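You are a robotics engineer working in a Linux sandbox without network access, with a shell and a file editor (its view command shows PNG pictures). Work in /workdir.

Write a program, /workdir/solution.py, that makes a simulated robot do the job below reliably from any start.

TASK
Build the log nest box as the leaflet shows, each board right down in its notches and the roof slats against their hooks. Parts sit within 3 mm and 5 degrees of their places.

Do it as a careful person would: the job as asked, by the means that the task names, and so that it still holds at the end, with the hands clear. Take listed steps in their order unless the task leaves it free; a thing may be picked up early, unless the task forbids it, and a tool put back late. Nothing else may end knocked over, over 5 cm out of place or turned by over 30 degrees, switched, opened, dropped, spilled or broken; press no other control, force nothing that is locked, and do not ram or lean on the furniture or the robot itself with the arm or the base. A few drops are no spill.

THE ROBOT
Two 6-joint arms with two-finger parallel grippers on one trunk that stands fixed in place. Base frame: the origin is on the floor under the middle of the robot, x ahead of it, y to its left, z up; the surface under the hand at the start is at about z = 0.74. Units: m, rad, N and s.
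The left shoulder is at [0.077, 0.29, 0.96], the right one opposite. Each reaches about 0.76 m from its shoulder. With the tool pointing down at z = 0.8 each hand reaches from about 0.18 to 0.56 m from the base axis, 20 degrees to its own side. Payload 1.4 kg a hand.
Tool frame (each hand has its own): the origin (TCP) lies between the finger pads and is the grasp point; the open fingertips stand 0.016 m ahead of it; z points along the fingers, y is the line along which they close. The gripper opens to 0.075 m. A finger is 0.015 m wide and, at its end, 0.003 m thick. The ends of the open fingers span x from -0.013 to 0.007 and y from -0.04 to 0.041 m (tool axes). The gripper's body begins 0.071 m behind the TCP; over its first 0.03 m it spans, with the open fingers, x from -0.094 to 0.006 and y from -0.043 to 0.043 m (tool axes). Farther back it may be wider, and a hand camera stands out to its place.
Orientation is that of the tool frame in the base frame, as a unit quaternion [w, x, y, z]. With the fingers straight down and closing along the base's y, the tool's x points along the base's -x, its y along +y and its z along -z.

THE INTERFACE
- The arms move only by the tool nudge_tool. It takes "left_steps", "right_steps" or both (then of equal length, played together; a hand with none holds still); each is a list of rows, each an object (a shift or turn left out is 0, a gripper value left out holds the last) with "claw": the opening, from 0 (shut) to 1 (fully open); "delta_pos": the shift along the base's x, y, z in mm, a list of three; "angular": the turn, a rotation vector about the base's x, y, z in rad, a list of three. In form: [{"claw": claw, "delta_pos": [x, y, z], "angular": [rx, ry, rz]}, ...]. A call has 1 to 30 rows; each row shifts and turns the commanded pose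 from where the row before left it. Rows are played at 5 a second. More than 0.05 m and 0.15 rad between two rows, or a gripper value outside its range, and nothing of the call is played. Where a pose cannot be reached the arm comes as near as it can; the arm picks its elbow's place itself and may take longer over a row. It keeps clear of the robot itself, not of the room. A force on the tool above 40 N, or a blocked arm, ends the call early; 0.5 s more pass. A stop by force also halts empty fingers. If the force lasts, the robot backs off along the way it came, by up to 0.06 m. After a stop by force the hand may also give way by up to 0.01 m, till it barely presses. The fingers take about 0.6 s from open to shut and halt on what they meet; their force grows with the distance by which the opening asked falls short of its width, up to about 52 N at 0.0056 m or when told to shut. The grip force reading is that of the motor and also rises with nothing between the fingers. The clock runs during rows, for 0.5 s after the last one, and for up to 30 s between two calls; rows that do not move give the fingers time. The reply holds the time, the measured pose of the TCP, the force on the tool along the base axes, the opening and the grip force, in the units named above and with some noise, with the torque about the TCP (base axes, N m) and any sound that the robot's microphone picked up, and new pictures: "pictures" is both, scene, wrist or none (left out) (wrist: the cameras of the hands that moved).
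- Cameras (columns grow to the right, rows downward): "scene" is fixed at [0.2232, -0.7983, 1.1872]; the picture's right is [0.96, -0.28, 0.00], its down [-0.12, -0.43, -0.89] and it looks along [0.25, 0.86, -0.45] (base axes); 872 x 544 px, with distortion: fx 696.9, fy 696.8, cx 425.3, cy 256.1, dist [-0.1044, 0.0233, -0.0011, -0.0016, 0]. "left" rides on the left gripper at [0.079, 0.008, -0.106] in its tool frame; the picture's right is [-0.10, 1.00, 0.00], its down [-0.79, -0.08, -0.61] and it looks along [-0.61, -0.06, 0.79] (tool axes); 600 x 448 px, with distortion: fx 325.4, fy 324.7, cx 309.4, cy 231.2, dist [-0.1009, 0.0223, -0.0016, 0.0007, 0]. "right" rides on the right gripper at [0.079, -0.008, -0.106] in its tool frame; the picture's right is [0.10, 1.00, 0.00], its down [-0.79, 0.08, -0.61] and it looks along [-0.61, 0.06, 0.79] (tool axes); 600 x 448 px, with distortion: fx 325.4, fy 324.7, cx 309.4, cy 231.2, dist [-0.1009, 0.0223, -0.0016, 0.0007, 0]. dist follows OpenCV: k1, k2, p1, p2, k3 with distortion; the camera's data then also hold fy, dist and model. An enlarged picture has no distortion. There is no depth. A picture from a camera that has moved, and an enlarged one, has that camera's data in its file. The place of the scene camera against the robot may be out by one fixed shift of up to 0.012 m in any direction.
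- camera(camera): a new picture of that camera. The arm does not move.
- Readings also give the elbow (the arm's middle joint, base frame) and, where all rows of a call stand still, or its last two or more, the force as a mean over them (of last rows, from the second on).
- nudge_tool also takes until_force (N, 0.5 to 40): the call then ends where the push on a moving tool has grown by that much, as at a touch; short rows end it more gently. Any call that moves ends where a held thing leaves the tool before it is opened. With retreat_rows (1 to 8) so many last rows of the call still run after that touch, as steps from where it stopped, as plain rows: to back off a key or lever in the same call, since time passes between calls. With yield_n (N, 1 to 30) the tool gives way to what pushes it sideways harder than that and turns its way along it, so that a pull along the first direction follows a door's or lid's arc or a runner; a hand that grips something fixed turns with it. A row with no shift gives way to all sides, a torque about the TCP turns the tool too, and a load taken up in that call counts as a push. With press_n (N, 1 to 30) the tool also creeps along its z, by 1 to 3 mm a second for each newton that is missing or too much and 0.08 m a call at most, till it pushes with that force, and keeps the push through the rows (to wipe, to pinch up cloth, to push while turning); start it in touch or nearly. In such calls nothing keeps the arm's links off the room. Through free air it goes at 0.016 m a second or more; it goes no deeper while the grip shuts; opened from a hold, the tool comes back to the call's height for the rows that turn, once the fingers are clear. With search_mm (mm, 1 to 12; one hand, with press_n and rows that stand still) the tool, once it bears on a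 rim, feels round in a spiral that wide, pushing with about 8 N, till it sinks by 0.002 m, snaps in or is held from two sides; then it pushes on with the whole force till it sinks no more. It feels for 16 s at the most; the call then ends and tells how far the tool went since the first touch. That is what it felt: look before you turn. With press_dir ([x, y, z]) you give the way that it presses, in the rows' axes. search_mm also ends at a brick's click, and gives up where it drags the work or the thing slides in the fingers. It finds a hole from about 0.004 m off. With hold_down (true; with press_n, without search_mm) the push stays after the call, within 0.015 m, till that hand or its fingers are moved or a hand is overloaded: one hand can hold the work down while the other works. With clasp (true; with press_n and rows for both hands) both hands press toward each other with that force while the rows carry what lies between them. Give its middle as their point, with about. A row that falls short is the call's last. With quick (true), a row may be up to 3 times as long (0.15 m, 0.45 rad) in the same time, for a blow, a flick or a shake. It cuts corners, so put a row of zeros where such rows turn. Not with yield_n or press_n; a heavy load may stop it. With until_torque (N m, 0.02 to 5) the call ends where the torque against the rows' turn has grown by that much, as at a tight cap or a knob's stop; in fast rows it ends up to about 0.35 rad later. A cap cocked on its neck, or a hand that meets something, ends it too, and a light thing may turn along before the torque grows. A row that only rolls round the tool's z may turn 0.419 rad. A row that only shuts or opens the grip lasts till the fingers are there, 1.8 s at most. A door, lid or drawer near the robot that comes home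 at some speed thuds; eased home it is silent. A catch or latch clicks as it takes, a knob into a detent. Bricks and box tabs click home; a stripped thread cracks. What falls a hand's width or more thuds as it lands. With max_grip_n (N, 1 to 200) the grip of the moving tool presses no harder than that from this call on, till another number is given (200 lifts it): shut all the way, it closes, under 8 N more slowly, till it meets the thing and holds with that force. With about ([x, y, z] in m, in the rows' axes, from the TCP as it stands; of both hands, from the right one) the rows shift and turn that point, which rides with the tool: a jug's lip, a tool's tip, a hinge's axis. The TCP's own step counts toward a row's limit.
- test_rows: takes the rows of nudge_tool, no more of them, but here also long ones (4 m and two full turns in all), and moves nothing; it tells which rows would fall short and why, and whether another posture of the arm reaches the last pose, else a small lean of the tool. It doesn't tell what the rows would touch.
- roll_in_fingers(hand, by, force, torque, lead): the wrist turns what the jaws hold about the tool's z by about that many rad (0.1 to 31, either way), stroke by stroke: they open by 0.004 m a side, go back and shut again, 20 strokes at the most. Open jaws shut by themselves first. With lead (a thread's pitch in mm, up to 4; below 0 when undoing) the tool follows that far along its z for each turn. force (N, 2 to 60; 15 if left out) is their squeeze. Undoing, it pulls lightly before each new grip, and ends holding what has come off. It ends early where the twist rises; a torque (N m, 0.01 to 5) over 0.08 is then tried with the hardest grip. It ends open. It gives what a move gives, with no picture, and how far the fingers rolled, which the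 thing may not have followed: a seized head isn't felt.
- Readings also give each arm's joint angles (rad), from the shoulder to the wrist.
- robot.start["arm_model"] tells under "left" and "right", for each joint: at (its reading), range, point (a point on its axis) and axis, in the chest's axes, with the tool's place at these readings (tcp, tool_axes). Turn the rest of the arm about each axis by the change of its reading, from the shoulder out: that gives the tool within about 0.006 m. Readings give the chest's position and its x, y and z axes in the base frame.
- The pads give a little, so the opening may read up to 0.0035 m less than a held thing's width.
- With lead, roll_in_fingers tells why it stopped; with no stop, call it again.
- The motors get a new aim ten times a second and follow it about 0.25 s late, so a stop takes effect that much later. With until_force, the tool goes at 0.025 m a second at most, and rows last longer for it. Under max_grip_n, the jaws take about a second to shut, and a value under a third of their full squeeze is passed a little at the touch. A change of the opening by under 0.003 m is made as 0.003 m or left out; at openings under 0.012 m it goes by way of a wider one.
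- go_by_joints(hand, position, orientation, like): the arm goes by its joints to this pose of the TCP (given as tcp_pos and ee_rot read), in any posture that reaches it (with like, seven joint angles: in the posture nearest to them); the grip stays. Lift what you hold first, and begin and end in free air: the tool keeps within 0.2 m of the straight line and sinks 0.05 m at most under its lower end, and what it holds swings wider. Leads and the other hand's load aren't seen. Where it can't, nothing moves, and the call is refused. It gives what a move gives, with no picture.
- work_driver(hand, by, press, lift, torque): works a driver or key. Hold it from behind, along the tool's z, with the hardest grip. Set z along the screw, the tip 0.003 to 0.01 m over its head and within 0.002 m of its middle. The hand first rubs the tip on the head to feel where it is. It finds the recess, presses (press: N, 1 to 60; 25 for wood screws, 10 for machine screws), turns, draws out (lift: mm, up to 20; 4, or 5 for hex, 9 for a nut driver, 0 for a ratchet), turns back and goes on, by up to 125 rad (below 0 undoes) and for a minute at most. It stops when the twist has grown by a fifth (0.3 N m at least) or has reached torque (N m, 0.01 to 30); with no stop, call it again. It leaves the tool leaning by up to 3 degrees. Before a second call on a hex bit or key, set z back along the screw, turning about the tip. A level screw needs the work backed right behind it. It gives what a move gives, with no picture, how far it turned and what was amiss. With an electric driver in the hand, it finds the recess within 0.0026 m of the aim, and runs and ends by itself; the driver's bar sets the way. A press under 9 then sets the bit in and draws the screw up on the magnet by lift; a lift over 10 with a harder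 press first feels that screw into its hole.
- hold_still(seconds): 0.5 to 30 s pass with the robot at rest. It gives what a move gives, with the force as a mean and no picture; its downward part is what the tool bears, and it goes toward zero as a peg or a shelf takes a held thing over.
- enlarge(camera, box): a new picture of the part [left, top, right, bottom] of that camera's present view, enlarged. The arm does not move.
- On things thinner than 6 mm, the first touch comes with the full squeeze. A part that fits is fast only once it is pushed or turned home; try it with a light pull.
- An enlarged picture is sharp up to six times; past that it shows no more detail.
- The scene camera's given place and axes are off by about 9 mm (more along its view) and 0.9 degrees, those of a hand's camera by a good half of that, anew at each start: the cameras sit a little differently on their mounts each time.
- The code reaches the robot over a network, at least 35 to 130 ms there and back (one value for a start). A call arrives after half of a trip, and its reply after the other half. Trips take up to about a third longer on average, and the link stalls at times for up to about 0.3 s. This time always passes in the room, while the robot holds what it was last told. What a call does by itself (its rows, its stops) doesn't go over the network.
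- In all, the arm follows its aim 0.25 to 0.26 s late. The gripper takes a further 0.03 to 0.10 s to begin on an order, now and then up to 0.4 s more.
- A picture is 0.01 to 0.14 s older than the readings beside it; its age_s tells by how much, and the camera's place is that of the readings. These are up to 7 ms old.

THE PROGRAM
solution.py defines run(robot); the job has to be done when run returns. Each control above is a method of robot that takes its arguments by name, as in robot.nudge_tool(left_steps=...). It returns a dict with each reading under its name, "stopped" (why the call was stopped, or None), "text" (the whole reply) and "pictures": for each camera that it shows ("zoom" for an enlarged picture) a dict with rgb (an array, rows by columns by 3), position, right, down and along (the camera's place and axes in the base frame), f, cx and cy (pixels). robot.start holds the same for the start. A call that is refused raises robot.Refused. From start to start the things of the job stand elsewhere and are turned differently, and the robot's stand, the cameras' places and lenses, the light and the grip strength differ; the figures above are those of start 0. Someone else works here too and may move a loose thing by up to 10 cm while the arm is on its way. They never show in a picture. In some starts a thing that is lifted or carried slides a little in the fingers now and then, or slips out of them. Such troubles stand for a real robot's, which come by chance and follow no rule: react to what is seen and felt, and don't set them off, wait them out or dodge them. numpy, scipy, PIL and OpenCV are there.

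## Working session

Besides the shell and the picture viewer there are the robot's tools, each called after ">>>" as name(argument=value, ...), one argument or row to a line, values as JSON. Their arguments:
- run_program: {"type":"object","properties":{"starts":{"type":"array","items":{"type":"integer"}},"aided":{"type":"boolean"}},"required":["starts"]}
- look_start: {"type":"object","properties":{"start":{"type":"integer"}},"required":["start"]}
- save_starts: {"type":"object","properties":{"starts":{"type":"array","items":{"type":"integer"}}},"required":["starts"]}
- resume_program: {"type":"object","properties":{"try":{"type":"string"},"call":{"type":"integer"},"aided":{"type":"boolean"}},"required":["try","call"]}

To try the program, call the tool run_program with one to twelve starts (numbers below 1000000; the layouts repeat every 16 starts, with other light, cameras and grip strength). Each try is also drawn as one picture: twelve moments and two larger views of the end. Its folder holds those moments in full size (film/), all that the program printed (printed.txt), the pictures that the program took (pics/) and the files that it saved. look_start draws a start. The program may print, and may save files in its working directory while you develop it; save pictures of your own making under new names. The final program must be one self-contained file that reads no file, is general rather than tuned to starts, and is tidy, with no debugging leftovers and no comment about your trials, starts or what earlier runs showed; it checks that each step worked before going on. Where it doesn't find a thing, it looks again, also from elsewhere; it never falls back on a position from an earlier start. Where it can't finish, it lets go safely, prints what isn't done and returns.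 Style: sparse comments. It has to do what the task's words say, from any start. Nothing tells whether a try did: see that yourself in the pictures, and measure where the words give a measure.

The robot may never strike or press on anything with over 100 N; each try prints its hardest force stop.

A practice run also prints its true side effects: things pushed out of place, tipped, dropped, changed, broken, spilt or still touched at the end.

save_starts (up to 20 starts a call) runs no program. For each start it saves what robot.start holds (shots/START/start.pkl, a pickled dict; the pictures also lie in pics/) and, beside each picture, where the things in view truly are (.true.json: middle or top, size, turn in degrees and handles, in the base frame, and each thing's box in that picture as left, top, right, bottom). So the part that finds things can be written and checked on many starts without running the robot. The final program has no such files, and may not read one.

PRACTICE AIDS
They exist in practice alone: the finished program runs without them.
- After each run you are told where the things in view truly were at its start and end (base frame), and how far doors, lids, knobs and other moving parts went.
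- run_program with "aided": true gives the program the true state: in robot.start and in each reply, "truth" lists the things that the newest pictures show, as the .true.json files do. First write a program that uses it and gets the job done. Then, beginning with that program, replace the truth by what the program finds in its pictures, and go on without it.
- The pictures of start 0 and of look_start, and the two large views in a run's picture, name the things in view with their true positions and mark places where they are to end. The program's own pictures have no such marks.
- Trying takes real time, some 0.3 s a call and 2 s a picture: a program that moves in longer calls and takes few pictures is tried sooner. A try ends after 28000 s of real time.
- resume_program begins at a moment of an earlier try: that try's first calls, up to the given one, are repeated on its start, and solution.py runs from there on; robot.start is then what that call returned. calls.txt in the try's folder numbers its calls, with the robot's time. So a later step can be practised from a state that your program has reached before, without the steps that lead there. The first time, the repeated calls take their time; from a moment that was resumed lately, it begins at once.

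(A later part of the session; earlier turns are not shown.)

```bash
cd /workdir && sed -n 360,700p src/h_build.py
```

```text
        self.look(arm)
        if floor is not self.floor:
            raise Slipped("the floor is not where it was")
        self.watch(arm, part)

    def verify(self, part, slot):
        """Marks a part as fitted if it lies in its seat; looks again from elsewhere before saying that it does not."""
        for again in range(3):
            if again:
                self.belief.blur(part, scatter(2.5, 2))
                self.inspect(part.T[:3, 3] + RANDOM.uniform(-0.03, 0.03, 3))
            off = difference(inv(self.seat(slot)) @ part.T @ misfit(part, slot)[1], np.eye(4)) + [0, 0, 1.5 * MM, 0, 0, 0]
            if DEBUG: again and DEBUG('  again', off[:3] / MM, off[3:] / DEG, part.doubts)
            if not part.doubts and np.all(np.abs(off) < [0.003, 0.0025, 0.0037, 3.5 * DEG, 2 * DEG, 2 * DEG]):
                part.slot = slot
                return
        part.slot = None
        raise Slipped(f"the {part.shape.name} does not sit right")

    def placing_costs(self, arm, slot):
        """For each twin pose of the held part."""
        tools = self.floor.T @ slot.local @ arm.held.shape.twins @ inv(arm.held.local)
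        return strain(arm, tools, -0.003) + np.minimum(crowding(arm, arm.width + 0.009, tools, self.walls(), least=0), 15)

    def approach(self, arm, tool):
        """Brings the held part close over its seat, once both have been seen."""
        part, floor = arm.held, self.floor
        self.travel(arm, tool(HOVER))
        for height in (ENTRY, None):
            seen = part in self.look(arm)
            if height:
                self.belief.blur(part, scatter((3, 0.1, 3), (0.3, 3, 0.2)))
            seen |= self.watch(arm, part)
            self.check_hold(arm)
            if DEBUG: self.floor and DEBUG('  hover' if height else '  entry', seen, difference(inv(tool(0) @ part.local) @ part.T, np.eye(4))[:3] / MM)
            if not seen or floor.doubts or floor is not self.floor:
                raise Slipped(f"the {part.shape.name} or the house is not where it should be")
            if np.isinf(strain(arm, tool(0), -0.004)):
                raise Slipped(f"the {part.shape.name} cannot be set in as it is held")
            if height:
                arm.allow_for_lag(0.8)
                arm.glide(tool(height))
        for heights in ((28, 26, 24, 22), (19, 17), (14, 12)):
            arm.line_up(tool(0), heights)

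    def wriggle(self, arm, tool):
        """Lowers the held part lightly. For as long as it stands on a rim, twists it to and fro and steers it to its place."""
        local = arm.held.local
        for angle in (0, 2, -2, 3, -3, 3, -3, 4, -4):
            stopped = arm.glide(tool @ local @ turn(Z * angle * DEG) @ inv(local), step=0.02 if angle else 0.006)
            off = (arm.held.T - tool @ local)[:3, 3]
            if DEBUG: DEBUG('  wriggle', angle, difference(inv(tool @ local) @ arm.held.T, np.eye(4)) / np.repeat([MM, DEG], 3))
            if stopped or off[2] < 0.006 or norm(off[:2]) > 0.006:
                break
            arm.trim[:2] -= 0.6 * off[:2]

    def press_home(self, arm, slot, tool):
        """Lowers the held part. Where it catches on a rim, eases it up and tries a little to the side."""
        part, misses, engaged, aside = arm.held, [], 0, (0, 0)
        while len(misses) < 7:
            if part.shape is not SLAT:
                self.wriggle(arm, tool(0, aside))
            arm.glide(tool(-0.004 if part.shape is SLAT else -0.007, aside), step=0.006)
            self.look_after_touch(arm, part, slot)
            off = difference(inv(tool(0) @ part.local) @ part.T, np.eye(4))
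            if DEBUG: DEBUG('  down', off[:3] / MM, off[3:] / DEG, 'play', (inv(self.floor.T @ slot.local) @ self.seat(slot))[:2, 3] / MM)
            height = off[2] + 0.05 * abs(off[4])
            engaged += height < 0.0065
            if self.floor.doubts or norm(off[:2]) > 0.007:
                break
            if engaged > 2 or height < 0.003 and (part.shape is not SLAT or abs(off[0] - 0.5 * MM) < 1.2 * MM):
                return
            misses.append(off[:2])
            aside = min(NEARBY, key=lambda a: (norm(a) / 0.0015) ** 2 + sum(2.5 * 0.5 ** (norm(a - m) / MM) ** 2 for m in misses))
            arm.allow_for_lag(0.9, SIDEWAYS)
            arm.glide(*[tool(height + 0.01, aside)] * 2, step=0.008)
        arm.allow_for_lag(0.5, SIDEWAYS)
        arm.glide(raised(arm.T, HOVER - min(height, 0.02)))
        raise Slipped(f"the {part.shape.name} would not go down")

    def square(self, arm, slot):
        """Draws the house upright, within the play of its notches, by the part that is still held."""
        lean, start = (arm.held.T - self.floor.T @ slot.local)[:3, 3] * [1, 1, 0], arm.T
        arm.allow_for_lag(0, SIDEWAYS)
        for push in (0.0015, 0.003, 0.0045):
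            if norm(lean) > 0.0008 and (lean + (arm.T - start)[:3, 3]) @ lean > 0.0002 * norm(lean):
                if DEBUG: DEBUG('  square', lean @ (self.floor.T @ slot.local)[:3, :3] / MM)
                arm.glide(pose(-lean * (1 + push / norm(lean)) - 0.002 * Z) @ start)

    def place(self, arm, slot):
        part = arm.held
        twin = part.shape.twins[self.placing_costs(arm, slot).argmin()]
        aim = shift(y=slot.spare) @ twin @ shift(-0.5 * MM if part.shape is SLAT else 0.2 * MM)

        def tool(height, aside=(0, 0)):
            return raised(self.seat(slot) @ aim @ shift(*aside) @ inv(part.local), height)

        self.make_way(arm, tool(0))
        with attempt(arm, tool(0)):
            self.approach(arm, tool)
            self.press_home(arm, slot, tool)
        if part.shape is SLAT:
            self.release(arm, self.floor, 0.009, scatter((1.2, 3, 1.2), 1.2, slot.local))
            part.correct(np.r_[-misfit(part, slot)[0][1] * slot.local[:3, 1], 0, 0, 0])
        else:
            self.square(arm, slot)
            self.release(arm, self.floor, 0.016, scatter(1.2, 1.2))
        self.look_after_touch(arm, part, slot)
        if DEBUG: DEBUG('  placed', misfit(part, slot)[0][:3] / MM, misfit(part, slot)[0][3:] / DEG, part.doubts, self.floor.T)
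        if part.shape is SLAT and not part.doubts and 0.0026 < abs(misfit(part, slot)[0][0]) < 0.015:
            self.tap(part, slot)
            self.look_after_touch(arm, part, slot)
        self.verify(part, slot)

    def tap(self, part, slot):
        """Pushes in the end of a slat that sticks out, a little at a time, and never much further than it stuck out."""
        error, twin = misfit(part, slot)
        twin = twin @ SLAT.twins[int(error[0] > 0)]
        table = TAPS if part.taps < 3 else SHOVES[0]
        costs = np.sum([[grasp_costs(arm, SLAT, part.T @ twin @ shift(way), obstacles, table)[0] for arm in self.arms]
                        for way, obstacles in ((0, self.obstacles()), (0.008, self.walls()))], 0)
        part.taps += 1
        if np.isinf(costs.min()):
            return
        a, g = np.unravel_index(costs.argmin(), costs.shape)
        arm, toward = self.arms[a], (part.T @ twin)[:3, 0]
        self.make_way(arm, part.T)
        start = self.reach(Hold(arm, table[SLAT][g], twin), part, raised)
        touch, way = clearance(arm.hand.shape, [start], [part])[0], -0.002
        while way < abs(error[0]) + 0.003:
            arm.allow_for_lag(0.8)
            arm.glide(pose((touch + way) * toward) @ start, step=0.004)
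            self.belief.blur(part, scatter((1.5, 0.2, 0.1), 0.1, part.local))
            arm.flex(0.3, 0.1)
            left = (part.parent.T @ slot.local - part.T)[:3, 3] @ toward if part in self.look(arm) else 0
            if DEBUG: DEBUG('  tap', left / MM, clearance(arm.hand.shape, [arm.T], [part])[0] / MM, way / MM)
            if not 0.0008 < left < abs(error[0]) + 0.003:
                break
            way += min(0.7 * left, 0.0015)
        arm.allow_for_lag(0, SIDEWAYS)
        arm.glide(pose(-0.003 * toward) @ start, step=0.006)
        arm.glide(raised(pose(-0.005 * toward) @ start, HOVER))

    def choose(self, slots, parts):
        """The next slot to fill, the part for it, and each arm's costs of picking and placing it."""
        shape, stage, floor = slots[0].shape, slots[0].stage, self.floor
        slots = [s for k, s in enumerate(slots) if s.stage == stage or s.shape is shape and k < len(parts)]
        picks = [np.array([grasp_costs(arm, shape, p.T, self.obstacles(p), PICKUPS) for p in parts]) for arm in self.arms]
        places = [np.array([grasp_costs(arm, shape, floor.T @ s.local, self.walls()) if s.stage == stage
                            else reach_costs(arm, shape, floor.T @ s.local) for s in slots]) for arm in self.arms]
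        near = np.array([max(0.4 - norm(p.T[:2, 3] - floor.T[:2, 3]), 0) + 9 * (p.parent is floor) for p in parts])
        costs = transfer_costs([c.min(1) for c in picks], [c.min(1) for c in places])
        due = np.array([s.stage == stage for s in slots])
        dread = np.outer(near, [2 * s.stage - 20 for s in slots]) + 9 * HOPELESS * (costs >= HOPELESS) * due
        pairs = [(i, j) for i, j in zip(*linear_sum_assignment(costs + dread)) if due[j] and costs[i, j] < HOPELESS]
        if not pairs:
            return None
        i, j = max(pairs, key=lambda pair: near[pair[0]])
        if DEBUG: DEBUG('choose', shape.name, stage, costs[i, j])
        return slots[j], parts[i], [c[i] for c in picks], [c[j].min(0) for c in places]

    def fill(self, slot, part, picks, places):
        """Takes a part so that it can go straight to its slot, or else to the other hand."""
        grasps, picks, count = PICKUPS[part.shape], np.array(picks), len(GRASPS[part.shape])
        onward = np.full(picks.shape[::2], 5 * HANDOVER)
        onward[:, :count] = np.minimum(places, 4 * HANDOVER)
        for a, g in zip(*np.unravel_index(np.argsort(picks.min(1), None)[:60], onward.shape)):
            if picks[a, :, g].min() + HANDOVER + 1 < (picks.min(1) + onward).min():
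                meeting = self.meeting(self.arms[a], part, inv(grasps[g].tool), grasps[g].width, places)
                onward[a, g] = min(onward[a, g], HANDOVER + 0.5 * meeting[0])
        costs = picks + onward[:, None]
        a, twin, g = np.unravel_index(costs.argmin(), costs.shape)
        self.take(Hold(self.arms[a], grasps[g], part.shape.twins[twin]), part)
        self.deliver(self.arms[a], [slot])

    def deliver(self, arm, slots):
        """Fits the held part into one of these slots if this hold will do; else passes it on, or lays it down."""
        part = arm.held
        slots = [s for s in slots if s.shape is part.shape]
        if slots:
            costs = [self.placing_costs(arm, s).min() for s in slots]
            places = [np.min([grasp_costs(a, part.shape, self.floor.T @ s.local, self.walls()) for s in slots], (0, 1))
                      for a in self.arms if min(costs) > HANDOVER]
            if min(costs) < np.min(places, initial=HOPELESS) + HANDOVER + 1:
                return self.place(arm, slots[np.argmin(costs)])
            self.look(arm)
            _, tool, hold = self.meeting(arm, part, part.local, arm.gap, places)
            if hold:
                return self.hand_over(arm, tool, hold)
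        self.put_aside(arm)

    def remove(self, part):
        """Takes a part in the easiest way and lays it down where there is room."""
        costs = np.array([grasp_costs(arm, part.shape, part.T, self.obstacles(part), PICKUPS) for arm in self.arms])
        if np.isinf(costs.min()):
            return self.shove([part])
        a, twin, g = np.unravel_index(costs.argmin(), costs.shape)
        self.take(Hold(self.arms[a], PICKUPS[part.shape][g], part.shape.twins[twin]), part)
        self.put_aside(self.arms[a])

    def threatened(self, part):
        """Whether the growing house is about to put a part out of reach."""
        coming = self.coming(part.shape, 1)
        if not coming or norm(part.T[:2, 3] - self.floor.T[:2, 3]) > 0.24:
            return False
        now, later = (np.min([grasp_costs(arm, part.shape, part.T, self.obstacles(part) + more, PICKUPS) for arm in self.arms])
                      for more in ([], coming))
        return later > max(now + 0.5, 3.2)

    def fetch(self, slots, parts):
        urgent = next(filter(self.threatened, self.loose()), None)
        if DEBUG: urgent and DEBUG('rescue', urgent.shape.name)
        if urgent:
            return self.remove(urgent)
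        for _ in range(2):
            choice = self.choose(slots, parts)
            if choice:
                return self.fill(*choice)
            self.inspect(RANDOM.choice(parts).T[:3, 3])
            if not self.floor or not set(parts) <= set(self.loose()):
                return
        self.shove(parts)

    def strays(self):
        """What lies on the house without a seat or over an empty one, topmost first."""
        stage = min((s.stage for s in self.open_slots()), default=9)
        parts = [p for p in self.obstacles() if p.parent and (not p.slot or p.slot.stage > stage)]
        return sorted(parts, key=lambda p: (-KIT.index(p.shape), -p.T[2, 3]))

    def doubted(self):
        return [p for p in self.obstacles() if p.doubts and not self.bench.buried(p)]

    def step(self):
        for part in self.reseat():
            self.inspect(part.T[:3, 3])
            self.verify(part, part.slot)
        holding, slots, strays = [arm for arm in self.arms if arm.held], self.open_slots(), self.strays()
        if self.doubted():
            part = max(self.doubted(), key=lambda p: p.T[2, 3])
            self.inspect(part.T[:3, 3])
            if part.doubts > (3 if part.parent else 7):
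                self.bench.forget(part)
        elif holding:
            self.deliver(holding[0], [s for s in slots if s.stage == slots[0].stage and self.floor and not strays])
        elif not slots:
            for part in self.jutting():
                self.tap(part, part.slot)
        elif self.bench.last_lost is not None:
            self.search()
        elif strays and (strays[1:] or strays[0].slot or strays[0].shape is not slots[0].shape):
            self.remove(strays[0])
        elif not self.floor or not self.loose(slots[0].shape):
            self.search()
            if not self.floor or not self.loose(slots[0].shape):
                raise Slipped(f"no {slots[0].shape.name if self.floor else FLOOR.name} was found")
        elif len(self.bench.family(self.floor)) == 1 and norm(difference(self.floor.T, self.bench.site) * [1, 1, 1, 0.5, 0.5, 0.05]) > 0.012:
            self.site_floor()
        else:
            self.fetch(slots, strays or self.loose(slots[0].shape))

    def jutting(self):
        slats = [p for p in self.bench.parts if p.slot and p.shape is SLAT]
        return [p for p in slats if abs(misfit(p, p.slot)[0][0]) > JUT + 0.3 * MM * p.taps]

    def faults(self):
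        """The slots whose parts are not known to be in their places."""
        unsure, parts = self.doubted() + self.jutting(), map(self.sitting, SLOTS)
        return [slot for slot, p in zip(SLOTS, parts) if not p or unseated(p) or p in unsure or p.parent in unsure]

    def whole(self):
        """Whether every part is in its place, once the house has been looked over from above and from both sides."""
        for side in (-1, 1):
            if not self.open_slots():
                for part in self.bench.family(self.floor):
                    if part.shape is SLAT and side < 0:
                        self.belief.blur(part, scatter((1, 0.3, 0.2), 0.1, part.local))
                self.inspect(apply(self.floor.T, [0.03 * side, 0, 0.15]))
        if DEBUG: self.open_slots() or DEBUG('top', *[misfit(self.sitting(s), s)[0][:3] / MM for s in SLOTS[10:]])
        if not self.open_slots():
            self.sway()
            for arm in self.arms:
                self.watch(arm, Body(HOUSE, self.floor.T @ shift(z=0.095)))
        if DEBUG: self.open_slots() or DEBUG('end', *[misfit(self.sitting(s), s)[0][:3] / MM for s in SLOTS[10:]], self.floor.T)
        return not self.faults()

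    def build(self):
        """Works on until the house is whole, or until many steps in a row have not brought it further."""
        fewest, patience = len(SLOTS), PATIENCE
        while patience:
            patience -= 1
            try:
                if self.whole():
                    return
                self.step()
            except Exception as trouble:
                if DEBUG: DEBUG('TROUBLE', trouble if isinstance(trouble, Slipped) else print('BUG') or traceback.format_exc())
                print(trouble)
            if len(self.open_slots()) < fewest:
                fewest, patience = len(self.open_slots()), PATIENCE

    def lower(self, arm):
        """Brings what the hand holds straight down onto whatever is under it."""
        height = lowest(arm.held.shape, arm.held.T) - MAT
        arm.glide(shift(z=-height) @ arm.T, step=0.006, until_force=15)
        self.release(arm, None, 0.016, ANYHOW)

    def wind_up(self):
        """Lays down what is still held, takes the hands away and tells what is left undone."""
        for arm in sorted(self.arms, key=lambda a: bool(a.held)):
            for action in [self.put_aside] * 3 + [self.lower] + [self.park] * 2:
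                    if arm.held or action == self.park:
                        action(arm)
        left = collections.Counter(slot.shape.name for slot in self.faults())
        print("Not in place: " + ", ".join(f"{n} {name}" for name, n in left.items()) if left else "The nest box is built.")


def run(robot):
    builder = Builder(robot)
    try:
        builder.survey()
        builder.build()
    finally:
        builder.wind_up()
```

```bash
cd /workdir && cat src/g_plan.py; cat src/d_belief.py
```

```text
# ---------------------------------------------------------------- the house, and ways to take hold of its parts

Slot = collections.namedtuple("Slot", "shape local stage spare", defaults=[0.0])
Grasp = collections.namedtuple("Grasp", "tool width opening cost")
Hold = collections.namedtuple("Hold", "arm grasp twin")

LEANS = {0: 0.1, -10: 0.0, -20: 0.1, -30: 0.4, -38: 0.9, -46: 2.0, 10: 0.5, 20: 1.0, 30: 1.6, 38: 2.6}
HOVER, HANDOVER, HOPELESS = 0.045, 6.0, 40.0


def make_slots():
    """Where the parts belong on the floor, in the leaflet's order."""
    slots = []
    for k in range(5):
        board = shift(y=52 * MM, z=(34.8 + 20 * k) * MM)
        slots += [Slot(BOARD, turn(Z * (90 * (k + 1) + side) * DEG) @ board, k) for side in (0, 180)]
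    slots += [Slot(GABLE, shift(y=side * MM, z=115 * MM), 5) for side in (52, -52)]
    for stage, up, spare in ((6, 19, 3.5), (7, 57, 11.5)):
        slat = shift(72 * MM, 0, 132 * MM) @ turn(Y * 35 * DEG) @ shift(-up * MM) @ turn(Z * 90 * DEG)
        slots += [Slot(SLAT, turn(Z * side * DEG) @ slat, stage, spare * MM) for side in (0, 180)]
    return slots + [Slot(RIDGE, shift(z=159.8 * MM) @ turn(Z * 90 * DEG), 8)]


def make_grasps(width, places, margins, rolls=(0,), yaws=(0,), leans=LEANS, cost=0.0, rank=0.2):
    """Grasps with the fingertips at (x, y, z) mm, in a part's axes rolled about its length, at various leans of the hand."""
    hands = {lean: shift(z=0.06 * MM * abs(lean)) @ DOWN @ turn(Y * lean * DEG) @ shift(-1.5 * MM, 0, -16 * MM) for lean in leans}
    return [Grasp(turn(X * roll * DEG) @ pose(np.array(place) * MM) @ turn(Z * yaw * DEG) @ hands[lean],
                  width * MM, min(width + margin, 75) * MM, cost + LEANS[lean] + rank * k + (margins[0] - margin) * 0.08)
            for (k, place), margin, roll, yaw, lean in itertools.product(enumerate(places), margins, rolls, yaws, leans)]


def make_ends(width, x, z, margins):
    """Grasps at a part's end, which leave room for the other hand."""
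    return [grasp for side, leans in ((-x, (-20, -30, -38, -46)), (x, (0, 10, 20, 30)))
            for grasp in make_grasps(width, [(side, 0, z)], margins, leans=leans, cost=0.5)]


def make_pickups():
    """Grasps that are good only for lifting a part that has fallen over and passing it to the other hand."""
    pick, both = functools.partial(make_grasps, cost=0.5, rank=0), (0, 180)
    ears = [(x, y, -3) for y in (17, -21) for x in (65.25, -65.25)]
    return {
        BOARD: (pick(39.5, [(x, 0, -4) for x in (36, -36, 65, -65)], (18, 10), [-90])
                + pick(13.5, ears[:2], (9,), [-90], [90], (0, 10, 20, 30), cost=1.5)
                + pick(13.5, ears[2:], (9,), [-90], [90], (-20, -30, -38), cost=1.5)),
        GABLE: pick(62.8, [(9, -31.4, -4), (-9, -31.4, -4)], (12,), [-90], both),
        SLAT: (pick(38, [(x, 0, -8) for x in (40, -40, 62, -62)], (18, 9), [180])
               + pick(11.5, [(x, -3.7, -3) for x in (0, 40, -40, 62, -62)], (22, 10), [-90])),
        RIDGE: (pick(12.5, [(x, -31, 10) for x in (40, -40, 62, -62)], (16,), [-90], both)
                + pick(12, [(36, 0, -16), (-36, 0, -16)], (20,), [180])),
    }


def make_shoves(shape, side):
    """Places at a resting part's rear end from which the fingertips can push it along, or to one side."""
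    shoves, tip = [], shift(z=16 * MM)
    for rest in shape.rests:
        corners = apply(rest, shape.corners) / MM
        low, high = corners.min(0), corners.max(0)
        middle, width = (low[1] + high[1]) / 2, high[1] - low[1]
        places = [(low[0] + (9 if side else -gap), middle - side * (width / 2 + gap), min(0.3 * high[2], 12)) for gap in (15, 9, 22)]
        grasps = [] if side else make_grasps(0, places[:1], (round(0.45 * width), 0), yaws=(0, 180))
        for grasp in make_grasps(0, places, (0,), yaws=range(0, 360, 45), leans=(0, -20, -38, 20), cost=1.5):
            grasps += [grasp._replace(tool=grasp.tool @ tip @ turn(X * cant * DEG) @ inv(tip)) for cant in (0, 30, -30)]
        shoves += [grasp._replace(tool=inv(rest) @ grasp.tool) for grasp in grasps]
    return shoves


def pushed(T, side, way):
    """The motion of a part at T whose rear end is pushed this far."""
    along = T[:3, 0] * [1, 1, 0]
    pivot = pose(T[:3, 3] + 0.07 * along)
    return pivot @ turn(Z * -side * way / 0.13) @ inv(pivot) if side else pose(way * along)


SLOTS = make_slots()
GRASPS = {
    FLOOR: make_grasps(12, [(x, y, 17.5) for x in (-15, 10) for y in (52, -52)], (20,)),
    BOARD: make_grasps(12, [(-15, 0, -3), (0, 0, -3), (-30, 0, -3), (15, 0, -3)], (22,)),
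    GABLE: make_grasps(12, [(-27, 0, 20), (24, 0, 20), (-38, 0, 16)], (22,)),
    SLAT: make_grasps(38, [(-15, 0, -1.5), (0, 0, -1.5), (-32, 0, -1.5), (15, 0, -1.5)], (18, 9)),
    RIDGE: make_grasps(42, [(-15, 0, 25.5), (0, 0, 25.5), (-32, 0, 25.5), (20, 0, 25.5)], (18, 9)),
}
ENDS = {BOARD: make_ends(12, 56, -5, (22,)), GABLE: make_ends(12, 52, 12, (22,)),
        SLAT: make_ends(38, 56, -2, (18, 9)), RIDGE: make_ends(42, 56, 23, (18,))}
PICKUPS = {shape: GRASPS[shape] + ENDS[shape] + more for shape, more in make_pickups().items()}
SHOVES = {side: {shape: make_shoves(shape, side) for shape in PICKUPS} for side in (0, 1, -1)}
TAPS = {SLAT: [grasp for grasp in SHOVES[0][SLAT] if abs(grasp.tool[0, 1]) < 0.1 and grasp.tool[2, 2] < -0.55]}


def tool_poses(shape, T, grasps):
    """The tool's pose for every twin pose of a part and every grasp."""
    return T[..., None, None, :, :] @ shape.twins[:, None] @ np.array([g.tool for g in grasps])


def raised(T, height):
    """Tool poses backed off as nearly upward as the fingers can slide along what lies between them."""
    away = Z - T[..., :3, 1] * T[..., 2:3, 1]
    T = T.copy()
    T[..., :3, 3] += height * away / (np.linalg.norm(away, axis=-1, keepdims=True) + 1e-9)
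    return T


def backed(T, way):
    return T @ shift(z=-way)


def lowest(shape, poses):
    return (poses[..., 2, :3] @ shape.corners.T).min(-1) + poses[..., 2, 3]


def overreach(shape, poses):
    """How far a shape goes into the space behind the mat, where the leaflet leans."""
    return np.maximum(-lowest(shape, turn(Y * 63 * DEG) @ shift(-0.57, 0, -MAT) @ poses), 0)


def room_for(arm, hand, tools, obstacles):
    """How far the hand and the forearm stay from the obstacles at each of these poses."""
    room, forearm = clearance(hand, tools, obstacles), arm.chain.forearm(tools)
    for body in obstacles:
        points = apply(inv(body.T), forearm.reshape(-1, 3))
        room = np.minimum(room, body.shape.distance(points).reshape(forearm.shape[:2]).min(0) - 0.04)
    # The robot guards its trunk by its readings, not by where the hand truly is.
    return np.minimum(room, clearance(hand, arm.chain.forward(arm.joints_for(tools)[0]), [Body(TRUNK, np.eye(4))]))


def strain(arm, tools, least=0.003):
    """What it costs the arm to come down to each of these tool poses, for all that its reach says."""
    slack = np.minimum(arm.slack(tools), arm.slack(raised(tools, HOVER)) + 0.002)
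    cost = 40 * np.maximum(0.025 - slack, 0) + arm.reluctance(tools)
    return np.where((slack > least) & (tools[..., 2, 2] < -0.5), cost, np.inf)


def crowding(arm, gap, tools, obstacles, ground=MAT, least=0.003):
    """The same for the room around the hand."""
    hand, way = make_hand(round(gap / MM)), np.concatenate([raised(tools, h) for h in (0, 0.02, HOVER)])
    room = room_for(arm, hand, way, obstacles).reshape(3, -1).min(0)
    cost = 120 * np.maximum(0.012 - room, 0) + 30 * overreach(hand, tools)
    return np.where((room > least) & (lowest(hand, tools) > ground - 0.002), cost, np.inf)


def reach_costs(arm, shape, T, table=GRASPS, least=0.003):
    return np.array([g.cost for g in table[shape]]) + strain(arm, tool_poses(shape, T, table[shape]), least)


def grasp_costs(arm, shape, T, obstacles, table=GRASPS):
    """What each twin pose and grasp of a part at T costs this arm."""
    costs, tools = reach_costs(arm, shape, T, table), tool_poses(shape, T, table[shape])
    openings = np.array([g.opening for g in table[shape]])
    for gap in set(openings):
        which = np.isfinite(costs) & (openings == gap)
        if which.any():
            costs[which] += crowding(arm, gap, tools[which], obstacles, min(lowest(shape, T), MAT))
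    return costs


def transfer_costs(picks, places):
    """The cost of bringing each part to each slot, from each arm's costs by grasp at both ends."""
    direct = [(a[:, None, :b.shape[-1]] + b[..., None, :, :]).min(-1) for a, b in zip(picks, places)]
    passed = np.min(picks, (0, -1))[:, None] + np.min(places, (0, -1))[..., None, :] + HANDOVER
    return np.minimum(np.min(direct + [passed], 0), HOPELESS)


def site_costs(arms, sites, parts):
    """How awkward the building would be with the floor at each of these sites."""
    total = np.zeros(len(sites))
    for shape in (BOARD, GABLE, SLAT, RIDGE):
        some = [p for p in parts if p.shape is shape]
        if not some:
            continue
        slots = sites[:, None] @ np.array([s.local for s in SLOTS if s.shape is shape])
        picks = [np.array([grasp_costs(arm, shape, p.T, [], PICKUPS).min(0) for p in some]) for arm in arms]
        chunks = np.array_split(slots, 1 + len(slots) // 40)
        places = [np.concatenate([reach_costs(arm, shape, c, least=0.008).min(-2) for c in chunks]) for arm in arms]
        total += [c[linear_sum_assignment(c)].sum() for c in transfer_costs(picks, places)]
        total += HOPELESS * np.isinf(np.min(places, (0, 3))).sum(1)
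        for part in some:
            points = apply(part.T, np.outer((-0.05, 0, 0.05), X))[None] - sites[:, None, :3, 3]
            room = np.linalg.norm(np.maximum(np.abs(points @ sites[:, :3, :2]) - FLOOR.high[:2], 0), axis=2).min(1)
            total += 8 * (np.maximum((0.045 if shape is BOARD else 0.075) - room, 0) / 0.025) ** 2
    return total


def closeness(shape, local, gap):
    """What each twin pose and grasp costs a second hand for its nearness to one that holds the part at `local`."""
    meets = tool_poses(shape, local, GRASPS[shape] + ENDS[shape])
    hand = make_hand(round(GRASPS[shape][0].opening / MM))
    first = [Body(make_hand(round(gap / MM) + 12), backed(np.eye(4), way)) for way in (0, HOVER)]
    apart = np.min([clearance(hand, backed(meets.reshape(-1, 4, 4), way), first) for way in (0, HOVER)], 0)
    return np.where(apart > 0.016, 150 * (0.03 - apart), np.inf).reshape(meets.shape[:2])


@functools.lru_cache(None)
def passes(shape):
    return np.array([closeness(shape, inv(g.tool), g.width).min(0) + g.cost + HANDOVER for g in ENDS[shape]])


def hold_costs(shape, places):
    """Adds to each arm's costs of placing by each grasp those of holding the part at an end and passing it on."""
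    costs = np.c_[places, np.full((2, len(ENDS[shape])), np.inf)]
    for _ in range(3):
        costs = np.c_[places, (passes(shape) + costs[::-1, None]).min(2)]
    return costs


def find_meeting(giver, taker, shape, local, costs, obstacles, peril):
    """Where one hand can pass a part that it holds at `local` to the other: the cost, its pose there, and the new hold."""
    grasps = GRASPS[shape] + ENDS[shape]
    meets, hand = tool_poses(shape, local, grasps), make_hand(round(grasps[0].opening / MM))
    spots = RANDOM.uniform([0.3, -0.22, 0.88], [0.5, 0.22, 1.08], (16000, 3))
    poses = pose(spots, Rotation.from_quat(RANDOM.standard_normal((len(spots), 4))).as_matrix())
    poses = poses[giver.slack(poses) > 0.025]
    options, risks = [], peril(poses @ local) + 5 * (poses[:, 2, 3] - 0.9)
    for twin, g in zip(*np.unravel_index(np.argsort(costs, None)[:24], costs.shape)):
        ends = [(giver, poses), (taker, poses @ meets[twin, g])]
        slack = np.min([arm.slack(backed(T, way)) for arm, T in ends for way in (0, HOVER)], 0)
        total = costs[twin, g] + risks + 25 * np.maximum(0.07 - slack, 0)
        total += sum(T[:, 2, 2] + 1 + arm.reluctance(T) for arm, T in ends)
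        options += [(total[k], twin, g, k) for k in np.flatnonzero((slack > 0.025) & np.isfinite(total))]
    for cost, twin, g, k in sorted(options)[:150]:
        mine, yours = (np.array([T, backed(T, 2 * HOVER)]) for T in (poses[k], poses[k] @ meets[twin, g]))
        room = [room_for(giver, hand, mine, obstacles + taker.bodies(yours[0])[1:]), clearance(shape, mine @ local, obstacles),
                room_for(taker, hand, yours, obstacles + giver.bodies(mine[0])[1:])]
        if np.min(room) > 0.025 and lowest(hand, np.r_[mine, yours]).min() > MAT + 0.08:
            return cost, poses[k], Hold(taker, grasps[g], shape.twins[twin])
    return np.inf, None, None


def viewpoints(arm, spot, distances, tilts, count):
    """Random tool poses from which the camera looks at a spot past the fingers."""
    R = Rotation.from_euler("ZYZ", RANDOM.uniform(*zip((-math.pi, math.pi), tilts, (-math.pi, math.pi)), (count, 3))).as_matrix()
    eyes = spot + RANDOM.uniform(*distances, (count, 1)) * R[:, :, 2]
    return pose(eyes, R) @ DOWN @ turn(X * -18 * DEG) @ inv(arm.camera.local)


def best_viewpoint(arm, tools, costs, obstacles):
    hand, costs = make_hand(75), costs + arm.reluctance(tools) + 0.15 * np.linalg.norm(arm.joints_for(tools)[0] - arm.q, axis=1)
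    free = (arm.slack(tools) > 0.012) & (lowest(hand, tools) > MAT + 0.1) & (overreach(hand, tools) == 0)
    usable = np.flatnonzero(free & np.isfinite(costs))
    usable = usable[np.argsort(costs[usable])[:80]]
    usable = usable[room_for(arm, hand, tools[usable], obstacles) > 0.025] if len(usable) else usable
    return (costs[usable[0]], tools[usable[0]]) if len(usable) else (np.inf, None)


def find_vantage(arm, spot, distance, obstacles):
    """The cost of looking steeply down on a spot, and the tool's pose for it."""
    tools = viewpoints(arm, spot, (distance, 1.5 * distance), (0, 0.8), 3000)
    back = (tools @ arm.camera.local)[:, :3, 3] - spot
    ranges = np.linalg.norm(back, axis=1)
    return best_viewpoint(arm, tools, 2 * np.arccos(back[:, 2] / ranges) ** 2 + 2 * ranges / distance, obstacles)


def find_outlook(arm, part, obstacles):
    """A tool pose, well off to the arm's own side, from which the camera sees all of a part at a low angle, and not end on."""
    points = apply(part.T, part.shape.corners)
    spot = points.mean(0)
    tools = np.concatenate([[arm.T], viewpoints(arm, spot, (0.3, 0.54), (0.85, 1.3), 20000)])
    cameras = tools @ arm.camera.local
    rays, back = (points - cameras[:, None, :3, 3]) @ cameras[:, :3, :3], cameras[:, :3, 3] - spot
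    framed = np.all(np.abs(rays[..., :2] + [0, 0.35] * rays[..., 2:]) < [0.85, 0.32] * rays[..., 2:], (1, 2))
    aside = arm.sign * (tools[:, 1, 3] - spot[1])
    rise, flank = [Z, np.cross(Z, part.T[:3, 0])] @ back.T / np.linalg.norm(back, axis=1)
    costs = 25 * (rise - 0.4) ** 2 + 12 * np.maximum(0.4 - np.abs(flank), 0)
    costs += 15 * np.maximum(0.34 - aside, 0) + 25 * np.maximum(0.06 - arm.slack(tools), 0)
    costs[0] -= 2
    return best_viewpoint(arm, tools, np.where(framed & (aside > 0.12), costs, np.inf), obstacles)[1]


def find_route(arm, goal, hand, obstacles, inland, tries=0):
    """Stations on a short way to the goal that keeps the hand and what it holds clear of everything."""
    def room(poses):
        space, low = room_for(arm, hand, poses, obstacles), lowest(hand, poses)
        if arm.held:
            carried = poses @ arm.held.local
            space = np.minimum(space, clearance(arm.held.shape, carried, obstacles))
            low = np.minimum(low, lowest(arm.held.shape, carried))
        return space, low

    def clear(i, j):
        poses = arm.poses_for(np.linspace(joints[i], joints[j], 2 + int(lengths[i, j] * 2.5)))
        gone = np.linalg.norm((poses[:, None] - ends)[..., :2, :] @ [0.06, 0, 0, 1], axis=2)
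        space, low = room(poses)
        return (np.all(space > np.minimum(0.022 - 0.003 * tries, (end_space - 0.002 + 0.3 * gone).min(1)))
                and np.all(low > np.minimum(MAT + 0.07 - 0.008 * tries, (end_low - 0.004 + 0.5 * gone).min(1))))

    ends = np.array([arm.T, goal])
    end_space, end_low = room(ends)
    nodes = [away(T, way) for T in ends for way in (0.03, 0.06, 0.1) for away in (raised, backed)]
    for share, straight, lift, pull, tilt in RANDOM.uniform([-0.6, 0, 0, -0.03, -0.1], [1.6, 1, 0.2, 0.1, 0.6], (240 + 100 * tries, 5)):
        shares = np.clip([1 - share, share], 0, 1)
        T = arm.poses_for(shares @ arm.joints_for(ends)[0])
        T[:3, 3] += straight * (shares @ ends[:, :3, 3] - T[:3, 3])
        out = (T[:3, 3] - arm.chain.point[0]) * [1, 1, 0]
        jitter = tries * RANDOM.standard_normal(6) * [0.015, 0.015, 0.015, 0.08, 0.08, 0.15]
        nodes.append(nudged(T, np.r_[lift * Z - pull * out / norm(out), tilt * np.cross(out, Z) / norm(out)] + jitter))
    nodes = np.array(nodes)
    if arm.held:
        nodes = nodes[inland(nodes @ arm.held.local) > min(0.06, *inland(ends @ arm.held.local)) - 0.01 - 0.03 * tries]
    nodes = np.concatenate([ends, nodes[arm.slack(nodes, 0.002) > 0.004]])
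    nodes = nodes[room(nodes)[0] >= min(0.02, end_space.min())][:76]
    joints = arm.joints_for(nodes)[0]
    lengths = 1 + np.linalg.norm((joints[:, None] - joints) * [10, 9, 8, 6, 6, 5], axis=2)
    checked = set()
    for _ in range(300):
        before = shortest_path(lengths, indices=1, return_predecessors=True)[1]
        if before[0] < 0:
            break
        path = [0]
        while path[-1] != 1:
            path.append(before[path[-1]])
        blocked = next((leg for leg in zip(path, path[1:]) if leg not in checked and (checked.add(leg) or not clear(*leg))), None)
        if blocked is None:
            return nodes[path[1:]]
        lengths[blocked] = lengths[blocked[::-1]] = np.inf
    if tries < 4:
        return find_route(arm, goal, hand, obstacles, inland, tries + 1)
    raise Slipped(f"no clear way for the {arm.side} hand")


# ---------------------------------------------------------------- what is known, and how well

class Belief:
    """A Kalman filter over the arms' errors and the poses of cameras and parts. Parents come before their riders."""

    def __init__(self):
        self.sizes, self.P = {}, np.zeros((0, 0))

    def block(self, thing):
        start = sum(self.sizes[t] for t in itertools.takewhile(lambda t: t is not thing, self.sizes))
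        return slice(start, start + self.sizes[thing])

    def add(self, thing, covariance):
        self.sizes[thing], self.P = len(covariance), block_diag(self.P, covariance)
        return thing

    def drop(self, thing):
        block = self.block(thing)
        self.P = np.delete(np.delete(self.P, block, 0), block, 1)
        del self.sizes[thing]

    def blur(self, thing, covariance, keep=1.0):
        block = self.block(thing)
        self.P[block] *= np.reshape(keep, (-1, 1))
        self.P[:, block] *= keep
        self.P[block, block] += covariance

    def sway(self, shares, covariance):
        """Blurs several riders of one parent by a common motion, of which each takes its share."""
        J = np.zeros((len(self.P), 6))
        for thing, share in shares.items():
            J[self.block(thing)] = share * carry(thing.local[:3, 3])
        self.P += J @ covariance @ J.T

    def refresh(self):
        for thing in self.sizes:
            thing.refresh()

    def spread(self, thing):
        """How unsure a body's place on its parent is (m)."""
        return math.sqrt(np.diag(self.P)[self.block(thing)][:3].sum())

    def jacobian(self, thing):
        J = np.zeros((6, len(self.P)))
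        J[:, self.block(thing)] = thing.levers()
        return J + carry(thing.T[:3, 3] - thing.parent.T[:3, 3]) @ self.jacobian(thing.parent) if thing.parent else J

    def between(self, thing, other):
        """The covariance of one thing's pose as seen from another."""
        J = self.jacobian(thing) - carry(thing.T[:3, 3] - other.T[:3, 3]) @ self.jacobian(other)
        return J @ self.P @ J.T

    def prior(self, things):
        """The things' joint prior, as poses, covariance and the gain that leads back to the state."""
        found = [t.T for t in things]
        self.refresh()
        means, J = [t.T for t in things], np.vstack([self.jacobian(t) for t in things])
        for thing, T in zip(things, found):
            thing.T = T
        S = J @ self.P @ J.T
        return means, S, np.linalg.solve(S, J @ self.P).T

    def absorb(self, things, covariance):
        """Takes in the poses that the things have been fitted to, and their covariance."""
        means, S, gain = self.prior(things)
        step = gain @ np.concatenate([difference(t.T, T) for t, T in zip(things, means)])
        self.P -= gain @ (S - covariance) @ gain.T
        self.P = (self.P + self.P.T) / 2
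        for thing in self.sizes:
            thing.correct(step[self.block(thing)])
        self.refresh()
```

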